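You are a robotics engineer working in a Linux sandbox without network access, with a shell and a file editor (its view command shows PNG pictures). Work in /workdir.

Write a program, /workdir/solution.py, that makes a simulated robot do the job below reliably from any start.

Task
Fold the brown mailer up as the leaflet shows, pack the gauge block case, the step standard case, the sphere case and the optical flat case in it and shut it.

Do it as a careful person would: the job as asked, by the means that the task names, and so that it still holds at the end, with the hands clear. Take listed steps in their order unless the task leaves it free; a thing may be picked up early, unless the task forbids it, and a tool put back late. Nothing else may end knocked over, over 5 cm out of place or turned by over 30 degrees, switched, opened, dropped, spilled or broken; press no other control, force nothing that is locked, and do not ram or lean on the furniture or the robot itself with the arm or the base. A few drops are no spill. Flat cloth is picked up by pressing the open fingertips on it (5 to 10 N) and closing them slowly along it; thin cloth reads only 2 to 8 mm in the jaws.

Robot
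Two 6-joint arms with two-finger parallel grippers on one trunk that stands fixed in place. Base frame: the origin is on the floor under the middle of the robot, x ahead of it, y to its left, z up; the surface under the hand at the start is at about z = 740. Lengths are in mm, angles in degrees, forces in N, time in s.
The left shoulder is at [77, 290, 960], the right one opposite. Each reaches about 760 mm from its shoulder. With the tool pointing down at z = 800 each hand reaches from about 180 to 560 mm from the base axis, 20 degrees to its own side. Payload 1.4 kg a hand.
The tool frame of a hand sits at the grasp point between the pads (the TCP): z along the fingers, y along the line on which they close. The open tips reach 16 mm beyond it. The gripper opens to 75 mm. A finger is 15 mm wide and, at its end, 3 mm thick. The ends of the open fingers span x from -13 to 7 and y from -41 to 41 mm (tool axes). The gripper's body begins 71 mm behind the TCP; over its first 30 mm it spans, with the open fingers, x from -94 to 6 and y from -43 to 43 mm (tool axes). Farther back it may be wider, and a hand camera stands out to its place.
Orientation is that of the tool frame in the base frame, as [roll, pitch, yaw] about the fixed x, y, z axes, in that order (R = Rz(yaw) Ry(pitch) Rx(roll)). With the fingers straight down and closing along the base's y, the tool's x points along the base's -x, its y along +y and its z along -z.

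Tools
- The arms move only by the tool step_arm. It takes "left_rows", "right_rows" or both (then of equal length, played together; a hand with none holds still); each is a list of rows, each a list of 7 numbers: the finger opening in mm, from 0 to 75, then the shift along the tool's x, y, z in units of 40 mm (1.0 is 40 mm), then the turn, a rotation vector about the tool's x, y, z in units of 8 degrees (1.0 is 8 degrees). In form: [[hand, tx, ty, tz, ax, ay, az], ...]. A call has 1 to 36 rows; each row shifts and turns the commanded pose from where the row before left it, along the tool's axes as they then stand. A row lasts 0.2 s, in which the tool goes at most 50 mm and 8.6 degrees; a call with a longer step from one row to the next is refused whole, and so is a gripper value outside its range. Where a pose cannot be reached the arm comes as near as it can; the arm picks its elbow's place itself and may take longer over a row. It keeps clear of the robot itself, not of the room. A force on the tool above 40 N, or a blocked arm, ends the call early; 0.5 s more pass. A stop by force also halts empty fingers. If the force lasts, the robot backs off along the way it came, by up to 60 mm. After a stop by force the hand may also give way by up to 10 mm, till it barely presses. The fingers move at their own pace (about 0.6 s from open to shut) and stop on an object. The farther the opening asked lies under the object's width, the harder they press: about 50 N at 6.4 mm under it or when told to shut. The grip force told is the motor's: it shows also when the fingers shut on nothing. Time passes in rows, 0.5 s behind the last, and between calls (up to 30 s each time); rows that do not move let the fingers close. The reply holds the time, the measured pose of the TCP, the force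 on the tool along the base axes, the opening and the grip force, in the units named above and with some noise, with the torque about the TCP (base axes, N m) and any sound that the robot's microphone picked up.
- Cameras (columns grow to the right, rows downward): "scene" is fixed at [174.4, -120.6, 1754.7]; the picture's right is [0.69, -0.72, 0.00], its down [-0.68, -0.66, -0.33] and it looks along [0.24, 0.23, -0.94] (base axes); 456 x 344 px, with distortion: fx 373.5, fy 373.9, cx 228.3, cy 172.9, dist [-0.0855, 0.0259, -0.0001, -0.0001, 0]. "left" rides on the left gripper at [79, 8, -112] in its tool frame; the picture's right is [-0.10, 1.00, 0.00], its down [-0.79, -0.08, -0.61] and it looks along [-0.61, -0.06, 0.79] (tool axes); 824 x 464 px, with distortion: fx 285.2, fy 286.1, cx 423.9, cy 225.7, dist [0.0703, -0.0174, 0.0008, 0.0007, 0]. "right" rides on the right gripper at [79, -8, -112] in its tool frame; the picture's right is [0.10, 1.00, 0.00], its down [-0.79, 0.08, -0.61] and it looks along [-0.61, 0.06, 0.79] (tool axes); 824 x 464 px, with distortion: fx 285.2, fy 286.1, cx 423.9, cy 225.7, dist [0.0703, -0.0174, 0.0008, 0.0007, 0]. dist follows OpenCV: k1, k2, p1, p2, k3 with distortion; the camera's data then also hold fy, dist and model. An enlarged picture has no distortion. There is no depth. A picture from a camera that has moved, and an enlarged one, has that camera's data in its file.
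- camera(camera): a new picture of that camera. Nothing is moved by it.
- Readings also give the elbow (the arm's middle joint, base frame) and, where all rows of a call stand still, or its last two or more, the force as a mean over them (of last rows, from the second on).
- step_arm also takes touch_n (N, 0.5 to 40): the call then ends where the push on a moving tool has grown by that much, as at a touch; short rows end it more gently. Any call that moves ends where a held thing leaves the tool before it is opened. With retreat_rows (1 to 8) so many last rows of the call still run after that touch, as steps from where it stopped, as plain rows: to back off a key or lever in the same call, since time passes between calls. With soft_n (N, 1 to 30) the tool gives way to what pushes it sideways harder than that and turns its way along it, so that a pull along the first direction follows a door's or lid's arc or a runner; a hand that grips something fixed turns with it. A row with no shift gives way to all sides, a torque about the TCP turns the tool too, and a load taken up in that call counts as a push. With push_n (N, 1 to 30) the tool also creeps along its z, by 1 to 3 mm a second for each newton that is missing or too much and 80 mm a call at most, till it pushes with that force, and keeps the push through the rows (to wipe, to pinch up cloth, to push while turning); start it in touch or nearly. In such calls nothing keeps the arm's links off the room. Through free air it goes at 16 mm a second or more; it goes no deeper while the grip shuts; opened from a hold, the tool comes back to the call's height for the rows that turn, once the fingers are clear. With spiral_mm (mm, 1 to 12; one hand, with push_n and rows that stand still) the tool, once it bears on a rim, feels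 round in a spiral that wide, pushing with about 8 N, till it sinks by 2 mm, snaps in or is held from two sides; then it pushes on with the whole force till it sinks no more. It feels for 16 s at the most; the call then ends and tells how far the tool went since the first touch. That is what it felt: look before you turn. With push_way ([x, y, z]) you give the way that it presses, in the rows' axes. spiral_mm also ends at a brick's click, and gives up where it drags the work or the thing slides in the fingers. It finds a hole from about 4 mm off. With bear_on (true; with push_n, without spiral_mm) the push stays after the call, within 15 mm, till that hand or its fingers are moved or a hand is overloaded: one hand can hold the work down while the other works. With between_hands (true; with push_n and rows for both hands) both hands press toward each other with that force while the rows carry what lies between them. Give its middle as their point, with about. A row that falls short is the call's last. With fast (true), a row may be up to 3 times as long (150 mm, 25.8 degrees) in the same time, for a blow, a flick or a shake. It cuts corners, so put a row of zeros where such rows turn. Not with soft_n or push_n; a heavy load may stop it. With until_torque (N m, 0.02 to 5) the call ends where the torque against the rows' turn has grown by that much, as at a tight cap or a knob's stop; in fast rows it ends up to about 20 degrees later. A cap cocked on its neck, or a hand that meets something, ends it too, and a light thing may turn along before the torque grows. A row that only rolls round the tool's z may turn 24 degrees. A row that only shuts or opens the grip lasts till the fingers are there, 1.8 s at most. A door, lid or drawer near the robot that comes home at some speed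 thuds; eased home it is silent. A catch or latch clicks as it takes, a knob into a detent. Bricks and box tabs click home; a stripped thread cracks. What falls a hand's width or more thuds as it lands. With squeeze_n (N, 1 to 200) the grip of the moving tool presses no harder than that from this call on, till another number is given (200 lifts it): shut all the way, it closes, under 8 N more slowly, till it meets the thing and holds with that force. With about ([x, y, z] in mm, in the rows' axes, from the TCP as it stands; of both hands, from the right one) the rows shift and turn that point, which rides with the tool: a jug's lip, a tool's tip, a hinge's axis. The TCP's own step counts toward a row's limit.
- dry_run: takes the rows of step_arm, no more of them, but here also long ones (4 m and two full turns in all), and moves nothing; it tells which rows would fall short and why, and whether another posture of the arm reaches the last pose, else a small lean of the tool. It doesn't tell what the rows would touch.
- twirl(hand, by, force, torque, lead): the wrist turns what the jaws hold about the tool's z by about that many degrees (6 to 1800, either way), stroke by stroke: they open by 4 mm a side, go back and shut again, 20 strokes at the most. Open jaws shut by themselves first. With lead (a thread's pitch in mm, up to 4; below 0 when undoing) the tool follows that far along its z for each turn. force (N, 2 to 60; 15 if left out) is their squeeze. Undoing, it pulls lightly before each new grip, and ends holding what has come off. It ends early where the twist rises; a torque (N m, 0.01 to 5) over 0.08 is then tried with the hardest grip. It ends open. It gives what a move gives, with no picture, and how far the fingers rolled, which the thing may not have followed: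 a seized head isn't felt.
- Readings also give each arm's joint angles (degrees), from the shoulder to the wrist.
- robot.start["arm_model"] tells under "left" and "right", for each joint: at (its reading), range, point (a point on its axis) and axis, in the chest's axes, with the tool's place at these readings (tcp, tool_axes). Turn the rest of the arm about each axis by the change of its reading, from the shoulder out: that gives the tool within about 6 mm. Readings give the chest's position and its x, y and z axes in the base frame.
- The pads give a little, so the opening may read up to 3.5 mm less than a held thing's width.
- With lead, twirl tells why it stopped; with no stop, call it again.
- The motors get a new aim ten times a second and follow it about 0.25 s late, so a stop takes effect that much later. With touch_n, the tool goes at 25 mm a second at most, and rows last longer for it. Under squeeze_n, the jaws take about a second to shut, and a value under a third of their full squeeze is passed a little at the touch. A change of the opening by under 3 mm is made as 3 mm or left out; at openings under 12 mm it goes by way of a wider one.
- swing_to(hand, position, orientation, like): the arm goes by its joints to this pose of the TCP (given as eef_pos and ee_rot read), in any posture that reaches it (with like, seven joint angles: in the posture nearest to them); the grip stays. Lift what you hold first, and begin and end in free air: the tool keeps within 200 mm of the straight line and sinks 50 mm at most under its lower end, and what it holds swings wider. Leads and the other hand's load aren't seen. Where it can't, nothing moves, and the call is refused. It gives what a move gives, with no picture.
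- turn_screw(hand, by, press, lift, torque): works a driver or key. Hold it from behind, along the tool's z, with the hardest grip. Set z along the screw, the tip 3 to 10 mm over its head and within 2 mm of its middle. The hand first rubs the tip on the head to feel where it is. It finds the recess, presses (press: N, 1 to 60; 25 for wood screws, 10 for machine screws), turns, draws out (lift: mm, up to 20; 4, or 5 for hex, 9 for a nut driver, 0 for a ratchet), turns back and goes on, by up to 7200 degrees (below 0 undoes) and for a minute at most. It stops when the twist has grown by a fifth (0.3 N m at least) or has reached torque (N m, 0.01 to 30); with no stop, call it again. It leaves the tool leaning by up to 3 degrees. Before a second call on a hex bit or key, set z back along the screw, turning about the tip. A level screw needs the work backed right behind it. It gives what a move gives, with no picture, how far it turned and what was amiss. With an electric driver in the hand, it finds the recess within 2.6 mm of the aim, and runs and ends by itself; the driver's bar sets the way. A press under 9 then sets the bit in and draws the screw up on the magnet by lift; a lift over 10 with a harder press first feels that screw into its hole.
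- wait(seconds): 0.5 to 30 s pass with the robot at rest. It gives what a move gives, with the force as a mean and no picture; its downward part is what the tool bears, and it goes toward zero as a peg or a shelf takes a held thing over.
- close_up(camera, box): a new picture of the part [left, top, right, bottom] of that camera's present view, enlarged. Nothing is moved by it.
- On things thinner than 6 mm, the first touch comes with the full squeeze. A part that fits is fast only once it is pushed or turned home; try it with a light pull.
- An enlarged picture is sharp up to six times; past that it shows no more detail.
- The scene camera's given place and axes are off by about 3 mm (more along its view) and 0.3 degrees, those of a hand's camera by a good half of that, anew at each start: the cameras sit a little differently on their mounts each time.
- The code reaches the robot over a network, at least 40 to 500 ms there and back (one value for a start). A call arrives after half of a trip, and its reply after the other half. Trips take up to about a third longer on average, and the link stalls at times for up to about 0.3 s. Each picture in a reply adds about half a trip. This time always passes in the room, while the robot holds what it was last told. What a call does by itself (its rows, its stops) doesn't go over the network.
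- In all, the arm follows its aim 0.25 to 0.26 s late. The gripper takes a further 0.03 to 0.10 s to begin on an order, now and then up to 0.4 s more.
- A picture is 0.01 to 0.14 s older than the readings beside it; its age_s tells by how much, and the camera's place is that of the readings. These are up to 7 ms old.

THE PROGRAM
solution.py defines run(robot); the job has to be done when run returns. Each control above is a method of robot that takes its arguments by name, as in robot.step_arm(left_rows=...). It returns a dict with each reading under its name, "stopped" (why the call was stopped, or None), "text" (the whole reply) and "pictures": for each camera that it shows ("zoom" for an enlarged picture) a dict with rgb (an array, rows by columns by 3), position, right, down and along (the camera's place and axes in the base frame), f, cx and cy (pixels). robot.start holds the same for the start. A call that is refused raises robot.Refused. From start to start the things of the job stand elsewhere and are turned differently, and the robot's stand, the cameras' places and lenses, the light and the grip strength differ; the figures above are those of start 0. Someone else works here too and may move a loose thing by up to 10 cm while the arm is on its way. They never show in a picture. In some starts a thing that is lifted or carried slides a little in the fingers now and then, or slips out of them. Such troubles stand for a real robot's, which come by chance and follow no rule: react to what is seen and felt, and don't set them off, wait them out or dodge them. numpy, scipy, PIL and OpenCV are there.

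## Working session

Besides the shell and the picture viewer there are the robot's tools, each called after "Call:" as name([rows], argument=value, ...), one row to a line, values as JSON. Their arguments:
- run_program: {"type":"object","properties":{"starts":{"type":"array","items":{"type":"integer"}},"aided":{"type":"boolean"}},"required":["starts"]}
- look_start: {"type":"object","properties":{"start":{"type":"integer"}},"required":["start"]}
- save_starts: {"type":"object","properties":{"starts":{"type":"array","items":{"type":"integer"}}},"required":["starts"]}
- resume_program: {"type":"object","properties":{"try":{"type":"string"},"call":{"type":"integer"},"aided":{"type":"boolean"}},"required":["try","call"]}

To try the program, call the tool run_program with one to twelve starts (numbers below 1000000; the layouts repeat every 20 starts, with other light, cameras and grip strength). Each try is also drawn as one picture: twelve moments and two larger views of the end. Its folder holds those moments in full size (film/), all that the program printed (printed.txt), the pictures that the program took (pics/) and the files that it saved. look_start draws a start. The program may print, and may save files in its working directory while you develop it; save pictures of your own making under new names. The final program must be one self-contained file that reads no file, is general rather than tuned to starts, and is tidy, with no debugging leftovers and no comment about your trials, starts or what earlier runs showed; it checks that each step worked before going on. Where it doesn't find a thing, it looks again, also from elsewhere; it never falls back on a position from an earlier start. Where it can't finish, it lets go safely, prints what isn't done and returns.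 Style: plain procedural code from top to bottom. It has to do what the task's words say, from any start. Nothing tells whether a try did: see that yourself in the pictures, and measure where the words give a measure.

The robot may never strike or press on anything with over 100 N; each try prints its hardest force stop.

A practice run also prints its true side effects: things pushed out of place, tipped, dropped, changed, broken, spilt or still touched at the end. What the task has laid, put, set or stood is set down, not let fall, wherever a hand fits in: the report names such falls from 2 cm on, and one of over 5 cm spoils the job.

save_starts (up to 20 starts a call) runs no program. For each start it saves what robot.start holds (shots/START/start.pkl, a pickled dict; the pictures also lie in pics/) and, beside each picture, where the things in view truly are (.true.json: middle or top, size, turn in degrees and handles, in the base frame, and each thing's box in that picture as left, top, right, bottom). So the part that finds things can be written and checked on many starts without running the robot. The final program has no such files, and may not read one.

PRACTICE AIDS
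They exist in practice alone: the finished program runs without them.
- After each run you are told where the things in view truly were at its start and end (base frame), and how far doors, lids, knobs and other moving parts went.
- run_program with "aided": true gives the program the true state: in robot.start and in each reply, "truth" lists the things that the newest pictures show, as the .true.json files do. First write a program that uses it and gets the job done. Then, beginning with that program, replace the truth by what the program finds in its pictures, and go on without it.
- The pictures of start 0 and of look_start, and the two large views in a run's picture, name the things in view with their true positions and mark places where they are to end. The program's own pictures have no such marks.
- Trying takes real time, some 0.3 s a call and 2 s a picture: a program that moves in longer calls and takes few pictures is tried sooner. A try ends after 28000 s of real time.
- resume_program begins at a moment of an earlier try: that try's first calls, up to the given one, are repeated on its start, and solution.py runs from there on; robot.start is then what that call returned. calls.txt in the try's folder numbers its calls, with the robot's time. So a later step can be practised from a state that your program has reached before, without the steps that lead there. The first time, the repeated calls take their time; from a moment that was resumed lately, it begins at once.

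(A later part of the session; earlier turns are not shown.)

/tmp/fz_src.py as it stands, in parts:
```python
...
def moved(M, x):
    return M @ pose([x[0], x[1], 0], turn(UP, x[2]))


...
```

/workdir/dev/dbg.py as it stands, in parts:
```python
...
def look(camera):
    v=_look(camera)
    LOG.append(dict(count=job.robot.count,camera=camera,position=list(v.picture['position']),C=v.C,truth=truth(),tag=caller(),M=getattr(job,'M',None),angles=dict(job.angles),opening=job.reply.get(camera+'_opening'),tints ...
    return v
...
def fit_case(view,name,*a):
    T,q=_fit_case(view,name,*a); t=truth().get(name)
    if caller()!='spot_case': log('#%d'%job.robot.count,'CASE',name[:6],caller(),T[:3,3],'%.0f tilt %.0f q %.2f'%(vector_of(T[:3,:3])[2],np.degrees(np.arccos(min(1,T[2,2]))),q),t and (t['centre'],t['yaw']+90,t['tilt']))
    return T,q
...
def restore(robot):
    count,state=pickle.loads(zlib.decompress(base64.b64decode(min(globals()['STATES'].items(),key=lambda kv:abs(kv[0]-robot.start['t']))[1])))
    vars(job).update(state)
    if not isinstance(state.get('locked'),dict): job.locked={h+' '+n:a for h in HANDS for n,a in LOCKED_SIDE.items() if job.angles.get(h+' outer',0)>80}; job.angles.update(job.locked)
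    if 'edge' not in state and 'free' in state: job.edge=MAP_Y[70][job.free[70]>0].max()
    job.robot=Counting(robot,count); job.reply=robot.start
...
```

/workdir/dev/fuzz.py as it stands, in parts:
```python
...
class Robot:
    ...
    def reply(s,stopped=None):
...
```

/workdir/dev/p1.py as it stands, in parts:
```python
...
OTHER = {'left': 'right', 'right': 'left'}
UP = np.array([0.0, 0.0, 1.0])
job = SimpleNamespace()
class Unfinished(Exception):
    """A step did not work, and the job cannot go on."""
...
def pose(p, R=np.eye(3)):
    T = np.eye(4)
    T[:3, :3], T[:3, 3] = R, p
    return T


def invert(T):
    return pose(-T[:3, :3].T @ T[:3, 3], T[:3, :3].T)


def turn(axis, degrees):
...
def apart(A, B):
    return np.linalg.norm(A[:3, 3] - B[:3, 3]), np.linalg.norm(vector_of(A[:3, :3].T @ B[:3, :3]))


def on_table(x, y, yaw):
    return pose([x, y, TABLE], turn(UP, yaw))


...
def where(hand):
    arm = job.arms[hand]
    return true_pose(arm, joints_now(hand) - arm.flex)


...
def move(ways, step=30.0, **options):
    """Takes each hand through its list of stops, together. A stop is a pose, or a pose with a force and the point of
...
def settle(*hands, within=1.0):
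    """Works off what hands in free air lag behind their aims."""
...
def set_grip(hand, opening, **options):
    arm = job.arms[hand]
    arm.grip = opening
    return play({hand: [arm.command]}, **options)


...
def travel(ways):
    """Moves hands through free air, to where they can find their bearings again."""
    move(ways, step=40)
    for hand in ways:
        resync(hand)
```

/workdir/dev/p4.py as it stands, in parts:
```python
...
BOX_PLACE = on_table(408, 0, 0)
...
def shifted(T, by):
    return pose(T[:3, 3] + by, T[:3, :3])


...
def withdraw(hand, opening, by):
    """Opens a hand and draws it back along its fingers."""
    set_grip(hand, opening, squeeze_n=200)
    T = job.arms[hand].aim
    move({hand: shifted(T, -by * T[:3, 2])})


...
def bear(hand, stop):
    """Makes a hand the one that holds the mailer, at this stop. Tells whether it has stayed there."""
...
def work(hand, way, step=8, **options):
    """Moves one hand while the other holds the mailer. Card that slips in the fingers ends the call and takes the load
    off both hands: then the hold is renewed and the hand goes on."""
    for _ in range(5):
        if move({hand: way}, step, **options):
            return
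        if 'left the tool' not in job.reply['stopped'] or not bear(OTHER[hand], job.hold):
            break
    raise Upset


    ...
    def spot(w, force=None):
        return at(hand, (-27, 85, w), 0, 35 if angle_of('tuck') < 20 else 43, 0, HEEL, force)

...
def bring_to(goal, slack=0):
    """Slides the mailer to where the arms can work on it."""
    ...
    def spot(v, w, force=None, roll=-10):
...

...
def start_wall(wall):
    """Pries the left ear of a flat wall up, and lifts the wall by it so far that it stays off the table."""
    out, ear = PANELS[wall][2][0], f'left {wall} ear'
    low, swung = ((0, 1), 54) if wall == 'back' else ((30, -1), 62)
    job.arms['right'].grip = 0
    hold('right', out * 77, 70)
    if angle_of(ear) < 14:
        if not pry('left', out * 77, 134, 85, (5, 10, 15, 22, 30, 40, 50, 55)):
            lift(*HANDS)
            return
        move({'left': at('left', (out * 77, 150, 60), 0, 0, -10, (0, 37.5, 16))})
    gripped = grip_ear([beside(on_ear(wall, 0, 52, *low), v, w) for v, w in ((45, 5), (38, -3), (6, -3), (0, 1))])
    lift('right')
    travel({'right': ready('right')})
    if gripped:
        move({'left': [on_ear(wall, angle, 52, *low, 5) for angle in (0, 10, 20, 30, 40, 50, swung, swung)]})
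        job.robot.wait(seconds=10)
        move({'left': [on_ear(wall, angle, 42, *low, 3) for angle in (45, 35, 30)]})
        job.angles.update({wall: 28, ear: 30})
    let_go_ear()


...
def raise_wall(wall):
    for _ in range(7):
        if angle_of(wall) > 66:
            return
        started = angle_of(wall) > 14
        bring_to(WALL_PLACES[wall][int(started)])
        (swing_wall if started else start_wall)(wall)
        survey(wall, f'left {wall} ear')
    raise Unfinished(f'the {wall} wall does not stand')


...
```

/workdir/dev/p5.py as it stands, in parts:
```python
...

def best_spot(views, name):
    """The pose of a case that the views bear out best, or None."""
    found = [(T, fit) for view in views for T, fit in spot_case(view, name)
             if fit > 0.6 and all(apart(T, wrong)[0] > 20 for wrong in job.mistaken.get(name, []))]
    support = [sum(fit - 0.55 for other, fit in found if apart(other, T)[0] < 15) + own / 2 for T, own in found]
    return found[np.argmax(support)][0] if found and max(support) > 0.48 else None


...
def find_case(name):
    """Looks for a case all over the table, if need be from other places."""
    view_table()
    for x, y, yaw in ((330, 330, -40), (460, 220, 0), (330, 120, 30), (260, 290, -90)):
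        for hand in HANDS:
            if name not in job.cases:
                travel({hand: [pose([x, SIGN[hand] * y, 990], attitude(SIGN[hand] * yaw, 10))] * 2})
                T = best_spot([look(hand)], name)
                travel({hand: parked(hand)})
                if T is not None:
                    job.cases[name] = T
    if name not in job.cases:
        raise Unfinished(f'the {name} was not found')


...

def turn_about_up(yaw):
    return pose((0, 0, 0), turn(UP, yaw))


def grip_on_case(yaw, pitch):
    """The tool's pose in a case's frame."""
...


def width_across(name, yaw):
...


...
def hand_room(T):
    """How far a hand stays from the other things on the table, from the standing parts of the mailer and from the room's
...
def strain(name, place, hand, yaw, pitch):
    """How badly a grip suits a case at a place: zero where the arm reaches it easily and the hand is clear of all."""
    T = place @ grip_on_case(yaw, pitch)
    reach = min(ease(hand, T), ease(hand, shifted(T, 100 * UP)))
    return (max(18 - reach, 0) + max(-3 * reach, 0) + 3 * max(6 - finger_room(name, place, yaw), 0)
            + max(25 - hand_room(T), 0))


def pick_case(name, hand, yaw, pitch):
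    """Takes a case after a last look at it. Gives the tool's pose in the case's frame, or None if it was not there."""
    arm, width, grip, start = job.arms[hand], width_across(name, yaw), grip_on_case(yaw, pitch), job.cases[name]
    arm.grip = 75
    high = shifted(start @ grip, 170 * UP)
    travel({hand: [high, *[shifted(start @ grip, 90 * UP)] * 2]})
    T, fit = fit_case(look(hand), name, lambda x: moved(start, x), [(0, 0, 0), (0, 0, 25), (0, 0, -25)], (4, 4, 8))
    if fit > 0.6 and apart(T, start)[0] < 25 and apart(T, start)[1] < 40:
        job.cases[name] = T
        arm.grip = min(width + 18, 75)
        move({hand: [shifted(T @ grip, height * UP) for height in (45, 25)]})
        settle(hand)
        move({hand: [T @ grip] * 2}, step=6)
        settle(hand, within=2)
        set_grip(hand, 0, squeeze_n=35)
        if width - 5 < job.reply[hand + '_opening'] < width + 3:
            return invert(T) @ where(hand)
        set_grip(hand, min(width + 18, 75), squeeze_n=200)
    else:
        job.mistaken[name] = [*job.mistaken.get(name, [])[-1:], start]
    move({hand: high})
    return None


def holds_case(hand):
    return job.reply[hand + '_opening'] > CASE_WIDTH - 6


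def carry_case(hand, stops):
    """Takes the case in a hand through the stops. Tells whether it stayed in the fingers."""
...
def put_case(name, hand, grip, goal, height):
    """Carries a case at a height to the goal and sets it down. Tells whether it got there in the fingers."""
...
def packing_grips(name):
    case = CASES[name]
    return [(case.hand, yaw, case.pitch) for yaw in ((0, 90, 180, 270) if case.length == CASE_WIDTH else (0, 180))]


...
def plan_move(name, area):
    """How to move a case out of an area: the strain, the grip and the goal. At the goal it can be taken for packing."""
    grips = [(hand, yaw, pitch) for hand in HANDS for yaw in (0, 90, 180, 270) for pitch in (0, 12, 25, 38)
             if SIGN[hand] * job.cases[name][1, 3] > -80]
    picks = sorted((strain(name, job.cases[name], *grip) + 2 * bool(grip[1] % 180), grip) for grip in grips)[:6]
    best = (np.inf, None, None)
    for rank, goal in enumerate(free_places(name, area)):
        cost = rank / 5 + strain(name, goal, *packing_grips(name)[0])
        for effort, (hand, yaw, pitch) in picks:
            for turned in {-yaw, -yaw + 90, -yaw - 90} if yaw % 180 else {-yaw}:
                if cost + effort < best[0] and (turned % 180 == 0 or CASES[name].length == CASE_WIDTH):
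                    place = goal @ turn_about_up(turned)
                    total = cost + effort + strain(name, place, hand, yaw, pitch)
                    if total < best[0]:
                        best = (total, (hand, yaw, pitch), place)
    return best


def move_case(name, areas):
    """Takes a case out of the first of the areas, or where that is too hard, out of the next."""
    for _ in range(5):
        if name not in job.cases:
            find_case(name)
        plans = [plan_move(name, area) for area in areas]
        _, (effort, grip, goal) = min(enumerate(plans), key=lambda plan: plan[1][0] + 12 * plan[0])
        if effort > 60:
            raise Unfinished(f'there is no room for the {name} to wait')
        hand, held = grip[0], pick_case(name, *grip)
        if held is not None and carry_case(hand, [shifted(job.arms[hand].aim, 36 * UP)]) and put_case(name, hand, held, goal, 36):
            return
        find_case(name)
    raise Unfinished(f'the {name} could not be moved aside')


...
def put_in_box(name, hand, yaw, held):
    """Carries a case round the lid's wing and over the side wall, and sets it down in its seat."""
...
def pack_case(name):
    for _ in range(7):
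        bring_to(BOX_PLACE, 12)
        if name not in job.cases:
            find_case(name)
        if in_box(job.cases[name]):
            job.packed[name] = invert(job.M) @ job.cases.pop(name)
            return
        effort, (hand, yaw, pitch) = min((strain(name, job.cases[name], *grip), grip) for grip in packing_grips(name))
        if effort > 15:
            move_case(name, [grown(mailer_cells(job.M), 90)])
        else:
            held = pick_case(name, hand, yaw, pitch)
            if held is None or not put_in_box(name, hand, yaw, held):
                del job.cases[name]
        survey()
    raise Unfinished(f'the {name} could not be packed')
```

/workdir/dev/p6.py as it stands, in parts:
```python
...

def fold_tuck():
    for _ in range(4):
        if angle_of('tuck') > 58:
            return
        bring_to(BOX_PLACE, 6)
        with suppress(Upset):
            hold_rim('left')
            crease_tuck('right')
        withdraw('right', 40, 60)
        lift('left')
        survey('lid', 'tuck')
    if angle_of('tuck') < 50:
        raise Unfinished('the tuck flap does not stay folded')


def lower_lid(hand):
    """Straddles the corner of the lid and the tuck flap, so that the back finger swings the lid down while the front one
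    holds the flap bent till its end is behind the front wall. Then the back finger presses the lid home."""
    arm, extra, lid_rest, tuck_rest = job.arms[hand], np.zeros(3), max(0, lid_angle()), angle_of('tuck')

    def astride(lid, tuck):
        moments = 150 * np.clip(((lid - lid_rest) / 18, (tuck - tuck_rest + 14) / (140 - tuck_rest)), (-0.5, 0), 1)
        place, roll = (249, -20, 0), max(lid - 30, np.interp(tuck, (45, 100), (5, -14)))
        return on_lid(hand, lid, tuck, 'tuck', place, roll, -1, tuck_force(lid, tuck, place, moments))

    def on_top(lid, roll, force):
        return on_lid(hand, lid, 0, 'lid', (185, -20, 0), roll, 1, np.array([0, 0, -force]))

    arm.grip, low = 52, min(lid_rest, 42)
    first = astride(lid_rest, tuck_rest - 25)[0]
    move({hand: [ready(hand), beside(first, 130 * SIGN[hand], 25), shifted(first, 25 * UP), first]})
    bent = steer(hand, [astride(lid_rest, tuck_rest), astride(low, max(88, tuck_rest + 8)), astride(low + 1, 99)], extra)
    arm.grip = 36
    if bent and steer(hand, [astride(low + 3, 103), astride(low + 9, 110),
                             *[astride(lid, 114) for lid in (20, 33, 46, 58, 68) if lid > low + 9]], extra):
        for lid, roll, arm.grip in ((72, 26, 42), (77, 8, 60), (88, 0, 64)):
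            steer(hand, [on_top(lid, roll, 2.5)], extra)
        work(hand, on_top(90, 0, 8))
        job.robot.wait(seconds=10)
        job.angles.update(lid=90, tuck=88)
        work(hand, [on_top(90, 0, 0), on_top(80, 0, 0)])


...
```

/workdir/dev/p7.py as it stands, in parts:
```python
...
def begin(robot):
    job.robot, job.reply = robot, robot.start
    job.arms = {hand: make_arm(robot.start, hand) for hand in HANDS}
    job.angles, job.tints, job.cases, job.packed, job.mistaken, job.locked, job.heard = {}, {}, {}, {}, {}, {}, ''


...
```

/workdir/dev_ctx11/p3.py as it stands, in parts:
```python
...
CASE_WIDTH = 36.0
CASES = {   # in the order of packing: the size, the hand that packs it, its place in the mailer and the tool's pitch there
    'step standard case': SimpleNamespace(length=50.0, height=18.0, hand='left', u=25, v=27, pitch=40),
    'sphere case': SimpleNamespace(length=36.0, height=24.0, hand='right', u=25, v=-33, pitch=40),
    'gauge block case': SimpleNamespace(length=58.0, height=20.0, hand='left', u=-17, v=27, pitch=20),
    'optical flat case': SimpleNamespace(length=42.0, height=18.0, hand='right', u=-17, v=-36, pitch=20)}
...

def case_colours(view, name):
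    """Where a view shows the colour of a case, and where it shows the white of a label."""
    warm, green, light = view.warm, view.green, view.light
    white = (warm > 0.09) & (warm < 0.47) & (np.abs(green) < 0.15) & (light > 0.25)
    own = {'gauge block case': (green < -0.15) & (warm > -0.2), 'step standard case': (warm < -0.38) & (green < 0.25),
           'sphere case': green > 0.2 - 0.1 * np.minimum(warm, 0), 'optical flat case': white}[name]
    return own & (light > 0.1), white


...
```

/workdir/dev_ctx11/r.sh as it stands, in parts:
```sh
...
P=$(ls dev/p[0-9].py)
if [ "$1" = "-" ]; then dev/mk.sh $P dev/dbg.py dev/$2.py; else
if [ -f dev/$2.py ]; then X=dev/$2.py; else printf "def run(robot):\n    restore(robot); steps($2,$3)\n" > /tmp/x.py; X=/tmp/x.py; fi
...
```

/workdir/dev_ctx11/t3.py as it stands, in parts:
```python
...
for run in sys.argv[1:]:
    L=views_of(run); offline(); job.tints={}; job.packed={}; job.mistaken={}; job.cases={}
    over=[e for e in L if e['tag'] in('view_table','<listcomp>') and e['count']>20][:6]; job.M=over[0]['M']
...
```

```bash
cd /workdir; awk '/===== 13/{f=1} f' runs/082_start14/log.txt | cut -c1-190 | sed -n '22,125p'
```

```text
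#752 survey l(-34,215,205) e(1,-1,0) F(1,0,1) o0.0 g40 r(-30,-229,204) e(0,1,-0) F(1,-0,0) o0.0 g35 
#754 FIT (414.7,-12.1,-0.1) true(421,-19,0) dis 0.001 lid=-5~1 tuck=74~0[75] Rwin=100~1[95] Lwin=98~1[92] back=93~0 front=90~0 0.5s
===== 14 shutting the lid call 754
#755 hold_rim r(-19,-98,65) e(1,-2,1) F(0,0,-0) o0.0 g35 
#756 GLANCE (-1.5,1.9,-0.1) True
#757 hold_rim r(-21,-95,61) e(1,-2,1) F(-0,-0,-0) o0.0 g36 
#761 hold_rim r(-20,-81,62) e(1,1,0) F(-0,-0,-3) o0.0 g36 
#762 <genexpr> r(-20,-81,62) e(2,1,0) F(-1,-2,-3) o0.0 g36 
#763 <genexpr> r(-22,-81,58) e(-1,1,-3) F(-0,-3,-13) o0.0 g35 M(420,-21,1,0) op(397,-60,12,0) Rinn=94 Rtop=86 sp(448,-54,15,90)
#764 lower_lid l(62,-19,190) e(2,1,2) F(-1,0,-0) o52.1 g0 
#765 lower_lid l(30,-18,174) e(4,2,-1) F(0,0,-0) o52.1 g0 lid=1 Rinn=93
#766 lower_lid l(28,-20,174) e(2,-0,-0) F(-3,1,-2) o52.1 g0 
#767 lower_lid l(25,-20,168) e(0,0,1) F(3,-1,-2) o52.1 g0 lid=3 Rtop=88 tuck=88
#768 lower_lid l(23,-22,163) e(1,-2,3) F(2,-0,-2) o52.1 g1 tuck=100
#769 lower_lid l(22,-21,162) e(-1,-1,1) F(-2,0,-3) o52.1 g1 st(449,7,12,177) tuck=104
#770 lower_lid l(19,-20,155) e(-1,0,-2) F(-1,0,-2) o36.2 g0 tuck=114
#771 lower_lid l(12,-20,150) e(1,0,1) F(-2,0,-3) o36.2 g1 lid=8 tuck=119
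#772 lower_lid l(1,-20,137) e(5,0,-0) F(1,-1,-4) o36.2 g1 lid=10 tuck=126
#773 lower_lid l(1,-20,137) e(4,0,-0) F(-1,-0,-3) o36.2 g1 
#774 lower_lid l(0,-20,136) e(4,0,-1) F(-1,-0,-3) o36.5 g2 
#775 lower_lid l(-15,-21,124) e(5,-1,2) F(-2,0,-4) o36.5 g1 lid=22
#776 lower_lid l(-16,-21,123) e(3,-1,1) F(0,-0,-2) o36.5 g3 
#777 lower_lid l(-29,-21,106) e(3,-1,2) F(-1,-1,-3) o36.5 g3 lid=36
#778 lower_lid l(-31,-21,105) e(1,-1,1) F(-2,1,-4) o36.7 g3 lid=38 tuck=124
#779 lower_lid l(-39,-20,85) e(1,-0,1) F(-1,0,-2) o36.7 g3 lid=52
#780 lower_lid l(-41,-19,68) e(1,1,1) F(1,-0,-3) o36.5 g3 lid=62
#781 lower_lid l(-28,-18,74) e(-14,2,-11) F(-1,1,-2) o41.8 g1 lid=80 Rwin=104 tuck=98
#782 lower_lid l(-28,-17,73) e(-14,3,-12) F(0,0,-1) o41.8 g0 
#783 lower_lid l(-19,-19,79) e(-6,1,-6) F(1,-1,-0) o41.8 g0 
#784 lower_lid l(-11,-24,84) e(5,-4,6) F(1,-0,0) o59.8 g0 
#785 lower_lid l(-17,-19,77) e(-1,1,-2) F(1,-0,0) o59.8 g0 
#786 lower_lid l(-13,-23,71) e(5,-3,6) F(2,-1,-1) o63.6 g0 
#787 lower_lid l(-15,-23,71) e(3,-3,7) F(1,0,-2) o63.6 g0 
#788 lower_lid l(-16,-23,71) e(1,-3,6) F(-2,-0,-2) o63.6 g0 Rwin=106
#789 lower_lid l(-16,-22,67) e(2,-2,5) F(-0,0,-9) o63.6 g0 lid=84 op(397,-56,12,1) Rinn=91 Rtop=89 Rwin=116 tuck=95
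#791 lower_lid l(-16,-21,76) e(1,-1,2) F(2,1,-1) o63.6 g0 Rinn=88 Rtop=91
#792 withdraw grip l 74.6 
#793 withdraw l(-15,29,126) e(1,-0,1) F(-0,-0,0) o74.6 g0 
#794 lift l(-16,30,166) e(1,0,2) F(0,-1,1) o74.6 g0 r(-20,-81,101) e(2,1,-0) F(-1,-1,1) o0.0 g35 M(418,-20,1,-1) lid=52 op(395,-53,12,0) Rwin=97 sp(445,-54,15,89) st(448,8,12,175) tuck=76
#795 survey l(-26,247,205) e(0,-0,1) F(1,0,-0) o0.0 g36 r(-33,-215,205) e(1,1,0) F(1,-0,0) o0.0 g35 Rwin=95
#797 FIT (411.9,-12.7,-1.2) true(418,-20,-1) dis 0.000 lid=51~0[52] tuck=78~0[75] Rwin=100~4[95] Lwin=98~4[92] back=92~0 front=87~2 0.8s
#798 hold_rim r(-18,-82,72) e(2,2,0) F(1,0,-1) o0.0 g36 back=91 tuck=75
#799 GLANCE (-0.5,2.4,-0.5) True
#800 hold_rim r(-21,-81,68) e(1,1,-0) F(-0,-0,-0) o0.0 g36 
#801 hold_rim r(-21,-79,60) e(-0,2,-2) F(-0,1,-3) o0.0 g35 
#802 <genexpr> r(-21,-81,60) e(1,1,-2) F(1,0,-5) o0.0 g35 
#803 <genexpr> r(-23,-79,59) e(-1,3,-2) F(0,-0,-14) o0.0 g35 Rinn=87 Rtop=93
#804 lower_lid l(-4,-19,140) e(3,1,1) F(1,0,-2) o52.3 g0 
#805 lower_lid l(-49,-20,106) e(5,-0,4) F(3,-1,-1) o52.3 g0 lid=57
#806 lower_lid l(-54,-17,101) e(-0,3,-1) F(-0,-1,-2) o52.3 g1 
#807 lower_lid l(-34,-21,121) e(6,-1,2) F(2,-0,-0) o52.3 g0 lid=54
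#808 lower_lid l(-34,-20,122) e(6,-0,3) F(-0,1,-1) o52.3 g0 
#809 lower_lid l(-40,-17,117) e(-1,3,-2) F(1,-1,-0) o52.3 g0 
#810 lower_lid l(-39,-18,113) e(-3,2,0) F(2,-1,-1) o52.3 g0 lid=59
#811 lower_lid l(-38,-20,113) e(-2,0,-0) F(2,0,-0) o52.3 g0 
#812 lower_lid l(-35,-24,113) e(2,-4,4) F(1,1,-2) o36.5 g0 M(421,-22,1,-3) ga(396,12,13,-4) lid=61 sp(447,-56,15,88) st(451,6,12,174)
#813 lower_lid l(-36,-21,109) e(0,-1,1) F(1,1,-2) o36.5 g1 lid=63
#814 lower_lid l(-43,-18,91) e(-6,2,-6) F(1,0,-1) o36.5 g1 lid=74
#815 lower_lid l(-42,-20,95) e(-4,0,-1) F(3,0,-1) o36.5 g1 lid=71
#816 lower_lid l(-40,-21,98) e(-3,-1,1) F(3,0,-2) o36.5 g2 
#817 lower_lid l(-44,-24,87) e(-4,-4,2) F(4,1,-2) o36.5 g2 lid=76
#818 lower_lid l(-44,-22,85) e(-5,-2,1) F(4,-1,-2) o36.5 g2 op(397,-54,12,-1)
#819 lower_lid l(-44,-21,84) e(-4,-1,-0) F(6,-0,-2) o36.7 g2 lid=78
#820 lower_lid l(-34,-19,74) e(8,1,6) F(2,1,-2) o36.5 g0 M(435,-29,1,-11) ga(414,9,13,-12) lid=83 op(406,-57,12,-9) Rwin=103 sp(456,-66,15,79) st(468,-5,12,166) tuck=66
#821 lower_lid l(-34,-20,74) e(8,0,6) F(3,0,-4) o36.2 g0 
#822 lower_lid l(-34,-20,73) e(8,0,5) F(3,1,-4) o36.2 g0 tuck=63
#823 lower_lid l(-22,-13,72) e(-9,7,-13) F(-2,2,-3) o42.5 g1 Rinn=85 Rtop=95 Rwin=110
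#824 lower_lid l(-22,-12,71) e(-8,8,-14) F(-1,0,-1) o42.2 g1 
#825 lower_lid l(-17,-18,78) e(-3,2,-6) F(1,-1,-0) o42.2 g0 lid=77 Rwin=99 tuck=66
#826 lower_lid l(-6,-27,88) e(9,-7,9) F(0,0,-1) o60.2 g0 lid=68 Rwin=95 tuck=68
#827 lower_lid l(-12,-24,81) e(3,-4,3) F(-0,-0,-2) o60.2 g0 lid=75 Rwin=98
#828 lower_lid l(-15,-23,79) e(1,-3,0) F(-0,0,-2) o60.2 g0 lid=77 Rwin=100
#829 lower_lid l(-14,-25,72) e(4,-5,7) F(1,0,-4) o64.3 g0 lid=82 Rwin=107
#830 lower_lid l(-15,-24,71) e(3,-4,6) F(-1,-0,-5) o64.3 g0 Rwin=109
#831 lower_lid l(-16,-23,70) e(2,-3,6) F(-0,0,-6) o64.3 g0 
#832 lower_lid l(-12,-24,69) e(6,-4,7) F(-1,0,-8) o64.3 g0 
#834 lower_lid l(-10,-23,81) e(7,-3,6) F(2,-2,-1) o64.3 g0 lid=74 Rwin=99
#835 withdraw grip l 74.9 lid=72
#836 withdraw l(-16,27,125) e(1,-3,1) F(1,-1,1) o74.9 g0 lid=52 Rwin=95
#837 lift l(-15,27,166) e(2,-3,2) F(0,-0,0) o74.9 g0 r(-22,-81,99) e(-1,1,-2) F(-1,-0,2) o0.0 g36 M(433,-28,2,-12) lid=42 op(404,-56,12,-10) Rwin=98 sp(454,-66,15,79)
#838 survey l(-30,246,205) e(2,-1,0) F(-1,-0,-0) o0.0 g35 r(-31,-215,204) e(-0,2,-0) F(1,-0,1) o0.0 g35 Rwin=95
#840 FIT (427.9,-22.2,-11.5) true(433,-28,-12) dis 0.000 lid=40~0[42] tuck=70~1[67] Rwin=100~4[95] Lwin=98~4[92] back=93~0 front=89~0 0.8s
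#841 grip_wall r(-15,-73,57) e(12,12,15) F(2,1,-6) o36.0 g0 M(468,-11,1,1) front=91 ga(439,21,13,0) lid=85 op(443,-45,12,2) sp(495,-45,15,91) st(494,18,12,178) tuck=61
#842 grip_wall grip r 0.0 lid=52 tuck=63
#843 grip_wall r(-66,-118,5) e(-39,-33,-37) F(-0,-1,0) o0.0 g40 
#844 shove r(-34,-69,42) e(-1,1,-0) F(-1,-0,0) o0.0 g40 
#845 let_go_wall r(-27,-83,42) e(-0,2,-0) F(-1,0,0) o0.0 g40 
#846 let_go_wall grip r 36.0 op(445,-46,12,3) tuck=65
#847 lift r(-28,-81,141) e(-1,4,-1) F(-0,1,1) o36.0 g0 lid=47
#848 survey l(-26,246,206) e(1,-1,1) F(-1,0,-1) o0.0 g34 r(-34,-215,204) e(1,2,-1) F(0,-0,-1) o0.0 g40 
#850 FIT (464.4,-4.7,2.0) true(469,-12,2) dis 0.000 lid=44~0[47] tuck=68~1[65] Rwin=100~4[95] Lwin=98~4[92] back=94~0 front=89~0 0.4s
#851 grip_wall r(-14,-78,55) e(13,7,13) F(1,0,-4) o36.0 g0 M(500,6,1,18) ga(461,29,13,16) lid=85 op(483,-34,12,18) sp(534,-19,15,108) st(516,43,12,-165) tuck=61
#852 grip_wall grip r 0.0 ga(461,27,13,17) lid=52 op(485,-35,12,19) sp(536,-19,15,109) tuck=64
#853 shove r(-85,-76,41) e(1,2,-1) F(0,1,0) o0.0 g40 
#854 let_go_wall r(-26,-83,41) e(1,2,-1) F(-1,0,1) o0.0 g40 
#855 let_go_wall grip r 36.0 
#856 lift r(-26,-83,144) e(1,2,2) F(-2,0,1) o36.0 g0 
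#857 survey l(-26,246,206) e(1,-1,1) F(-1,0,-1) o0.0 g35 r(-35,-214,204) e(-0,2,-0) F(0,0,-0) o0.0 g40 
#859 FIT (496.0,12.5,19.2) true(501,5,19) dis 0.000 lid=50~0[52] tuck=67~1[64] Rwin=100~4[95] Lwin=98~4[92] back=93~0 front=86~1[91] 0.3s
#860 grip_wall r(-7,-80,64) e(20,5,22) F(-1,0,-3) o36.0 g0 lid=85
#861 grip_wall grip r 0.0 lid=73
#862 shove r(-141,-53,40) e(0,1,-2) F(-1,0,-1) o0.0 g40 M(480,8,1,6) ga(446,38,13,4) lid=52 op(456,-29,12,6) sp(509,-24,15,96)
#863 let_go_wall r(-27,-84,40) e(-0,1,-2) F(-0,-0,1) o0.0 g40 
#864 let_go_wall grip r 36.0 
```

```bash
cd /workdir; awk '/===== 4/{f=1} f' runs/082_start24/log.txt | cut -c1-170 | grep -v "hold r\|survey\|lift\|let_go" | head -64; grep CALIB runs/082_start24/log.txt
```

```text
===== 4 the front wall call 266
#267 hold l(-3,177,-30) e(1,1,2) F(1,-0,-1) o69.8 g0 
#268 hold l(-3,183,1) e(-3,3,-2) F(0,0,0) o69.8 g0 
#269 hold l(-4,183,-0) e(-4,3,-3) F(0,-0,-7) o69.8 g0 
#273 drag l(92,166,2) e(-32,12,-1) F(5,-2,-15) o69.4 g0 r(72,-200,2) e(-30,5,-1) F(4,-1,-11) o69.8 g0 M(399,-34,2,-2)
#277 FIT (405.8,-28.2,-1.4) true(409,-33,-2) dis 0.003 back=69~0 Lbaear=-0~0[1] 0.4s
#278 hold l(0,178,15) e(0,0,1) F(0,-0,-1) o69.8 g0 back=69
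#279 hold l(-3,179,1) e(-3,1,-2) F(0,0,-2) o69.8 g0 
#280 hold l(-2,179,0) e(-2,1,-3) F(1,-0,-10) o69.8 g0 
#286 drag l(33,170,1) e(-4,4,-2) F(1,-0,-9) o69.8 g0 r(37,-192,1) e(-3,-1,-2) F(1,0,-10) o69.8 g0 M(435,-41,2,-2)
#290 FIT (432.1,-36.6,-1.6) true(436,-41,-2) dis 0.003 back=69~0 Lbaear=0~1[1] 0.2s
#294 pry l(-83,106,52) e(-1,1,1) F(1,-0,-0) o74.9 g0 
#295 GLANCE (2.2,-2.2,-0.0) True
#296 pry l(-82,104,17) e(0,1,1) F(1,0,-1) o74.9 g0 
#298 pry l(-77,141,-3) e(-0,1,-3) F(-1,-1,-3) o74.9 g0 
#299 pry l(-76,106,38) e(1,-7,-2) F(-2,-1,0) o74.9 g0 Lfrear=65
#301 start_wall l(-78,148,60) e(-1,-2,-0) F(-1,-1,1) o74.9 g0 Lfrear=38
#302 grip_ear l(-79,176,2) e(0,1,-1) F(-1,0,-2) o35.9 g0 
#303 grip_ear l(-59,134,13) e(20,4,14) F(-1,-2,-3) o35.9 g0 M(441,-57,2,-7) Lfrear=78
#304 grip_ear grip l 0.0 
#306 start_wall r(-41,-204,129) e(1,0,1) F(2,0,1) o0.0 g40 
#312 FIT (437.4,-57.2,-4.7) true(441,-62,-5) dis 0.002 front=1~0 Lfrear=41~2[42] back=69~0 Lbaear=0~1 0.4s
#313 hold l(35,193,15) e(-0,0,-1) F(1,1,-1) o70.2 g0 
#314 hold l(-2,178,1) e(-2,-0,-2) F(1,-0,-2) o70.2 g0 
#315 hold l(-1,179,1) e(-1,1,-2) F(1,0,-10) o70.2 g0 
#321 drag l(-12,195,1) e(0,-2,-2) F(1,1,-7) o70.2 g0 r(10,-165,1) e(-4,-7,-2) F(1,-1,-9) o70.2 g0 M(443,-51,2,-2)
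#325 FIT (439.3,-46.2,-2.0) true(443,-51,-2) dis 0.003 front=1~0 Lfrear=42~2[42] back=69~0 Lbaear=0~1 0.3s
#330 grip_ear l(-85,143,23) e(-2,-1,-1) F(0,-1,-2) o35.9 g0 
#334 grip_ear l(-84,103,15) e(-1,4,-5) F(-0,-2,0) o35.9 g0 Lfrear=84
#335 grip_ear grip l 0.0 Lfrear=55
#337 start_wall r(-42,-206,128) e(-1,-2,-0) F(1,-1,1) o0.0 g39 
#343 FIT (442.0,-58.1,2.4) true(445,-63,2) dis 0.003 front=1~0 Lfrear=44~2[44] back=70~0 Lbaear=1~1 0.6s
#344 hold l(-2,178,15) e(-2,-0,1) F(0,-1,-0) o70.2 g0 back=71
#347 hold l(-2,177,1) e(-2,-1,-2) F(1,-0,0) o70.2 g0 
#348 hold l(-0,178,1) e(-0,0,-2) F(-0,1,-9) o70.2 g0 
#352 drag l(9,196,1) e(-1,-2,-2) F(1,-0,-10) o70.2 g0 r(-16,-162,1) e(-3,-4,-2) F(-0,-1,-8) o69.8 g0 M(444,-51,2,-1)
#356 FIT (440.2,-46.0,-0.5) true(444,-51,-1) dis 0.002 front=1~0 Lfrear=44~2[44] back=70~0 Lbaear=0~1[1] 0.6s
#360 grip_ear l(-83,143,23) e(0,-1,-1) F(-1,-1,-1) o35.9 g0 
#362 grip_ear l(-82,103,18) e(2,4,-2) F(-0,-1,1) o35.9 g0 Lfrear=84
#363 grip_ear grip l 0.0 Lfrear=57
#365 start_wall r(-43,-204,129) e(-2,-0,0) F(-2,1,0) o0.0 g42 
#371 FIT (443.0,-58.2,3.9) true(446,-63,4) dis 0.002 front=1~0 Lfrear=45~2 back=70~0 Lbaear=1~1[1] 0.4s
#372 hold l(0,177,15) e(0,-1,1) F(-1,0,-1) o70.2 g0 
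#373 hold l(-2,178,2) e(-2,0,-1) F(-1,-1,-2) o70.2 g0 
#374 hold l(-2,179,1) e(-2,1,-2) F(1,-0,-11) o70.2 g0 
#378 drag l(13,198,1) e(-2,0,-2) F(0,-1,-9) o70.2 g0 r(-22,-160,1) e(-2,-4,-2) F(-2,-0,-7) o69.8 g0 M(443,-50,2,-1)
#382 FIT (440.0,-45.5,-0.4) true(444,-50,-1) dis 0.002 front=1~0 Lfrear=45~2[46] back=70~0 Lbaear=1~1[1] 0.3s
#387 grip_ear l(-83,144,25) e(0,0,0) F(0,-1,0) o35.9 g0 
#388 grip_ear l(-82,103,17) e(1,4,-3) F(-1,-1,-1) o35.9 g0 Lfrear=85
#389 grip_ear grip l 0.0 Lfrear=56
#391 start_wall r(-44,-204,130) e(-2,0,2) F(2,-0,0) o0.0 g42 
#397 FIT (443.4,-57.8,3.9) true(447,-63,4) dis 0.003 front=1~0 Lfrear=45~2 back=71~0 Lbaear=1~1[1] 0.4s
#398 hold l(0,178,14) e(0,-0,-0) F(0,0,-0) o70.2 g0 
#399 hold l(-2,178,1) e(-2,-0,-2) F(-0,0,-2) o70.2 g0 
#400 hold l(-1,179,1) e(-1,1,-2) F(0,1,-9) o70.2 g0 
#405 drag l(13,199,1) e(-2,1,-2) F(1,1,-8) o70.2 g0 r(-20,-161,1) e(-1,-4,-2) F(-2,1,-10) o69.8 g0 M(443,-49,2,-1)
#409 FIT (439.3,-44.3,-0.7) true(443,-49,-1) dis 0.003 front=1~0 Lfrear=46~2[46] back=71~0 Lbaear=0~1[1] 0.3s
#413 grip_ear l(-83,145,25) e(0,1,1) F(-0,-0,-1) o35.9 g0 
#415 grip_ear l(-82,103,17) e(1,4,-4) F(-0,-1,0) o35.9 g0 Lfrear=86
#416 grip_ear grip l 0.0 Lfrear=56
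#418 start_wall r(-41,-206,128) e(1,-2,-0) F(-1,-1,-0) o0.0 g42 
#424 FIT (441.7,-54.9,3.5) true(445,-60,3) dis 0.002 front=1~0 Lfrear=47~2 back=71~0 Lbaear=1~1[1] 0.3s
#425 hold l(2,175,12) e(2,-3,-2) F(-0,0,0) o70.2 g0 
#428 hold l(-3,178,2) e(-3,0,-1) F(1,-0,-2) o70.2 g0 
CALIB [0.4 0.3 0.8 0.2 1.3 0.2 0.6 0.6 1.2 0.4 0.8] e [-0.5 -0.3  0.8  0.2 -0.1 -0.4 -1.2  0.9  1.2 -0.2 -0.2 -0.1 -6.4 -0.1 -2.7  0.2  1.2  0.1] seat [-2.5  1.7]
CALIB [0.3 0.7 0.9 0.5 1.3 0.5 0.3 0.4 0.7 0.4 1.5] e [ -0.4  -0.3   0.3   1.8  -1.7  -2.7  -1.8   0.2   1.9  -0.1  -0.2  -0.7 -11.9  -4.5   0.4  -0.1   1.2  -0.2] seat [-0.   0.6]
CALIB [1.7 0.6 0.8 0.6 0.7 0.4 0.9 1.  0.4 0.9] e [-0.5 -0.4  0.5  0.6 -0.2 -0.3 -1.5  0.5  1.9 -0.2 -0.  -0.  -5.3 -0.2 -1.6  0.3  1.4  0. ] seat [-2.4  1.7]
CALIB [0.8 1.  1.1 0.8 0.7 0.2 0.5 0.5 0.3 1.7] e [ -0.4  -0.1   0.2   1.6  -1.7  -2.7  -2.3   0.4   0.5  -0.1  -0.1  -0.7 -10.9  -4.1   0.1  -0.1   1.4  -0.2] seat [-0.1  0.8]
```

```bash
cd /workdir; python3 - <<'EOF'
def sub(path, old, new):
    s=open(path).read()
    assert s.count(old)==1, (path, old, s.count(old))
    open(path,'w').write(s.replace(old,new))
# cases
sub('dev/p3.py','''def case_colours(''','''def like_turns(name):
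    """The turns after which a case looks the same."""
    return (0, 90, 180, 270) if CASES[name].length == CASE_WIDTH else (0, 180)


def case_colours(''')
sub('dev/p5.py','''def turn_about_up(yaw):
    return pose((0, 0, 0), turn(UP, yaw))


''','')
sub('dev/p1.py','''def on_table(''','''def turn_about_up(yaw):
    return pose((0, 0, 0), turn(UP, yaw))


def on_table(''')
sub('dev/p5.py','''def best_spot(views, name):
    """The pose of a case that the views bear out best, or None."""
''','''def turned_like(name, T, other):
    """Of the poses that look like T, the one that is turned most like the other."""
    return min((T @ turn_about_up(yaw) for yaw in like_turns(name)), key=lambda like: apart(like, other)[1])


def best_spot(views, name):
    """The pose of a case that the views bear out best, or None."""
''')
sub('dev/p5.py','''    return found[np.argmax(support)][0] if found and max(support) > 0.48 else None
''','''    if not found or max(support) <= 0.48:
        return None
    near = [(T, fit) for T, fit in found if apart(T, found[np.argmax(support)][0])[0] < 15]
    return max(near, key=lambda spot: spot[1] - 0.02 * np.mean([apart(turned_like(name, T, spot[0]), spot[0])[1] for T, _ in near]))[0]
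''')
sub('dev/p5.py','''    if name not in job.cases:
        raise Unfinished(f'the {name} was not found')
''','''    if name not in job.cases:
        if not job.mistaken.pop(name, None):
            raise Unfinished(f'the {name} was not found')
        find_case(name)
''')
sub('dev/p5.py','''            + max(25 - hand_room(T), 0))
''','''            + max(25 - hand_room(T), 0) + 100 * any(np.less(apart(T, barred), (30, 20)).all() for barred in job.barred))
''')
s=open('dev/p5.py').read()
a=s.index('def pick_case('); b=s.index('def holds_case(')
s=s[:a]+'''def grasp_case(name, hand, T, width):
    """Lowers the fingers round a case, to the tool pose T, and shuts them. Tells whether they hold it."""
    job.arms[hand].grip = opening = min(width + 18, 75)
    move({hand: [shifted(T, height * UP) for height in (45, 25)]})
    settle(hand)
    move({hand: [T, T]}, step=6)
    settle(hand, within=2)
    if apart(where(hand), T)[0] > 12:
        job.barred = [*job.barred[-2:], T]
    else:
        set_grip(hand, 0, squeeze_n=35)
        if width - 5 < job.reply[hand + '_opening'] < width + 3:
            return True
        set_grip(hand, opening, squeeze_n=200)
    del job.cases[name]
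    return False


def pick_case(name, hand, yaw, pitch):
    """Takes a case after a last look at it. Gives the tool's pose in the case's frame, or None if it has to be tried anew."""
    grip, start = grip_on_case(yaw, pitch), job.cases.pop(name)
    job.arms[hand].grip, high = 75, shifted(start @ grip, 170 * UP)
    travel({hand: [high, *[shifted(start @ grip, 90 * UP)] * 2]})
    T, fit = fit_case(look(hand), name, lambda x: moved(start, x), [(0, 0, turned) for turned in (0, 25, -25, 90)], (4, 4, 8))
    if fit > 0.6:
        job.cases[name] = T = turned_like(name, T, start)
        if np.less(apart(T, start), (25, 40)).all() and grasp_case(name, hand, T @ grip, width_across(name, yaw)):
            return invert(T) @ where(hand)
    else:
        job.mistaken[name] = [*job.mistaken.get(name, [])[-1:], start]
    travel({hand: high})
    return None


'''+s[b:]
open('dev/p5.py','w').write(s)
sub('dev/p5.py','''    case = CASES[name]
    return [(case.hand, yaw, case.pitch) for yaw in ((0, 90, 180, 270) if case.length == CASE_WIDTH else (0, 180))]
''','''    return [(CASES[name].hand, yaw, CASES[name].pitch) for yaw in like_turns(name)]
''')
sub('dev/p5.py',"(turned % 180 == 0 or CASES[name].length == CASE_WIDTH)","turned % 360 in like_turns(name)")
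sub('dev/p5.py',"for pitch in (0, 12, 25, 38)","for pitch in (-12, 0, 12, 25, 38)")
sub('dev/p5.py',"sorted((strain(name, job.cases[name], *grip) + 2 * bool(grip[1] % 180), grip) for grip in grips)[:6]","sorted((strain(name, job.cases[name], *grip) + 2 * bool(grip[1] % 180) + 3 * (grip[2] < 0), grip) for grip in grips)[:6]")
sub('dev/p5.py','''    for _ in range(5):
        if name not in job.cases:''','''    for _ in range(7):
        if name not in job.cases:''')
sub('dev/p5.py','''        if held is not None and carry_case(hand, [shifted(job.arms[hand].aim, 36 * UP)]) and put_case(name, hand, held, goal, 36):
            return
        find_case(name)
''','''        if held is not None:
            if carry_case(hand, [shifted(job.arms[hand].aim, 36 * UP)]) and put_case(name, hand, held, goal, 36):
                return
            del job.cases[name]
''')
sub('dev/p5.py',"if held is None or not put_in_box(name, hand, yaw, held):","if held is not None and not put_in_box(name, hand, yaw, held):")
sub('dev/p5.py','''    for _ in range(7):
        bring_to(BOX_PLACE, 12)''','''    for _ in range(9):
        bring_to(BOX_PLACE, 12)''')
sub('dev/p7.py',"job.locked, job.heard = {}, {}, {}, {}, {}, {}, ''\n","job.locked = {}, {}, {}, {}, {}, {}\n    job.barred, job.heard = [], ''\n")
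sub('dev/dbg.py',"    vars(job).update(state)\n","    job.barred=[]; vars(job).update(state)\n")
sub('dev/t3.py',"job.mistaken={};","job.mistaken={}; job.barred=[];")
# ear
sub('dev/p4.py',"((45, 5), (38, -3), (6, -3), (0, 1))","((23, 32), (23, -3), (6, -3), (0, 1))")
# lid
sub('dev/p4.py',"or not bear(OTHER[hand], job.hold):","or job.hold and not bear(OTHER[hand], job.hold):")
sub('dev/p4.py',"    move({hand: shifted(T, -by * T[:3, 2])})\n","    move({hand: [T, shifted(T, -by * T[:3, 2])]})\n")
sub('dev/p6.py','''        for lid, roll, arm.grip in ((72, 26, 42)''','''        withdraw(OTHER[hand], 0, 50)
        job.hold = None
        for lid, roll, arm.grip in ((72, 26, 42)''')
sub('dev/p6.py','''holds the flap bent till its end is behind the front wall. Then the back finger presses the lid home."""''','''holds the flap bent till its end is behind the front wall. Then the other hand makes way for the wing, and the back
    finger presses the lid home."""''')
sub('dev/p6.py','''                fold_tuck()
            bring_to(BOX_PLACE, 14)
''','''                fold_tuck()
                bring_to(BOX_PLACE, 14)
''')
sub('dev/p6.py',"arm.grip, low = 52, min(lid_rest, 42)","arm.grip, low = 52, min(lid_rest, 52)")
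EOF
dev/r.sh 082_start14:754,082_start14:797,082_start24:290,082_start24:325 14 14; grep -n "arm.flex\|squeeze_n=200" dev/p4.py | head
```

```text
built 2048 lines
47:    set_grip(hand, opening, squeeze_n=200)
115:    set_grip(hand, 0, squeeze_n=200)
213:    set_grip('left', 0, squeeze_n=200)
401:        work(hand, [round_side(hand, 30, 96, -52)] * 3, 12, squeeze_n=200)
420:    work(hand, [round_side(hand, outer, 55, outer - 84)] * 5, squeeze_n=200)
425:    work(hand, [by_side(hand, *s, 0, 7, 0, -22) for s in ((146, 5, 12), (146.5, 4, 22), (146.5, 4, 22))], squeeze_n=200)
```

Call:
resume_program(try="082_start14", call=797, aided=true)

```text
start 14: the program ran to its end; ended at 2068 s after 248 calls; force stops 0; side effects: none; picture: runs/083_start14/film.png
truly, at the start (base frame, mm): brown mailer middle [460.0, 93.0, 741.0], turned -114.0 degrees; gauge block case middle [487.0, 339.0, 750.0], turned -145.0 degrees; brown mailer inside top [464.0, 91.0, 743.0], turned -114.0 degrees; step standard case middle [396.0, 322.0, 749.0], turned 56.0 degrees; sphere case middle [484.0, -133.0, 752.0], turned -13.0 degrees; optical flat case middle [408.0, -203.0, 749.0], turned -7.0 degrees; brown mailer right front ear middle [341.0, 27.0, 741.0], turned to -0.0 degrees (shut 90.0, open 0.0); brown mailer right inner wall middle [385.0, -73.0, 741.0], turned to 0.0 degrees (shut 90.0, open 0.0); brown mailer right wall top middle [398.0, -44.0, 741.0], turned to 0.0 degrees (shut 90.0, open 0.0); brown mailer right outer wall middle [412.0, -14.0, 741.0], turned to -0.0 degrees (shut 90.0, open 0.0); brown mailer left front ear middle [430.0, 225.0, 741.0], turned to -0.0 degrees (shut 90.0, open 0.0); brown mailer front wall middle [385.0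, 127.0, 741.0], turned to 0.0 degrees (shut 90.0, open 0.0); brown mailer left outer wall middle [508.0, 200.0, 741.0], turned to -0.0 degrees (shut 90.0, open 0.0); brown mailer right back ear middle [490.0, -40.0, 741.0], turned to 0.0 degrees (shut 90.0, open 0.0); brown mailer left wall top middle [522.0, 229.0, 741.0], turned to 0.0 degrees (shut 90.0, open 0.0); brown mailer left inner wall middle [535.0, 258.0, 741.0], turned to 0.0 degrees (shut 90.0, open 0.0)
truly, at the end (base frame, mm): brown mailer middle [438.0, -90.0, 741.0], turned -137.0 degrees; gauge block case middle [440.0, -44.0, 753.0], turned -139.0 degrees; optical flat case middle [395.0, -95.0, 752.0], turned -135.0 degrees; brown mailer right lid wing middle [382.0, -140.0, 813.0], turned to 94.3 degrees (shut 90.0, open 0.0); brown mailer right wall top middle [376.0, -149.0, 799.0], turned to 93.4 degrees (shut 90.0, open 0.0); brown mailer tuck flap middle [400.0, -50.0, 850.0], turned to 60.3 degrees (shut 90.0, open 0.0); brown mailer right outer wall middle [374.0, -151.0, 771.0], turned to 89.5 degrees (shut 90.0, open 0.0); brown mailer lid middle [445.0, -98.0, 830.0], turned to 53.1 degrees (shut 90.0, open 0.0); brown mailer right inner wall middle [379.0, -146.0, 771.0], turned to 85.9 degrees (shut 90.0, open 0.0); blue lens middle [415.0, -420.0, 750.0], turned -90.0 degrees; brown mailer left lid wing middle [492.0, -36.0, 813.0], turned to 91.5 degrees (shut 90.0, open 0.0); brown mailer left wall top middle [501.0, -32.0, 800.0], turned to 82.7 degrees (shut 90.0, open 0.0); brown mailer back wall middle [475.0, -129.0, 771.0], turned to 91.3 degrees (shut 90.0, open 0.0); red stop ring middle [495.0, -420.0, 750.0], turned -90.0 degrees; brown mailer front wall middle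 [402.0, -51.0, 770.0], turned to 90.8 degrees (shut 90.0, open 0.0); brown mailer left outer wall middle [503.0, -30.0, 771.0], turned to 89.6 degrees (shut 90.0, open 0.0)
truly, parts that move: brown mailer right front ear turns from 90 (shut) to 0 (open) degrees: -0 at the start, -7.1 to 152.2 on the way, 89.5 at the end; brown mailer right inner wall turns from 90 (shut) to 0 (open) degrees: 0 at the start, -9.7 to 114.7 on the way, 85.9 at the end; brown mailer right wall top turns from 90 (shut) to 0 (open) degrees: 0 at the start, -0.4 to 107.9 on the way, 93.4 at the end; brown mailer right outer wall turns from 90 (shut) to 0 (open) degrees: -0 at the start, -0.1 to 90.8 on the way, 89.5 at the end; brown mailer left front ear turns from 90 (shut) to 0 (open) degrees: -0 at the start, -9.9 to 152.4 on the way, 89.5 at the end; brown mailer front wall turns from 90 (shut) to 0 (open) degrees: 0 at the start, 0 to 138.3 on the way, 90.8 at the end; brown mailer left outer wall turns from 90 (shut) to 0 (open) degrees: -0 at the start, -0 to 90.4 on the way, 89.6 at the end; brown mailer right back ear turns from 90 (shut) to 0 (open) degrees: 0 at the start, -1.1 to 148.2 on the way, 89.5 at the end
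FAILED 1045 the lid is not shut 14@797
```

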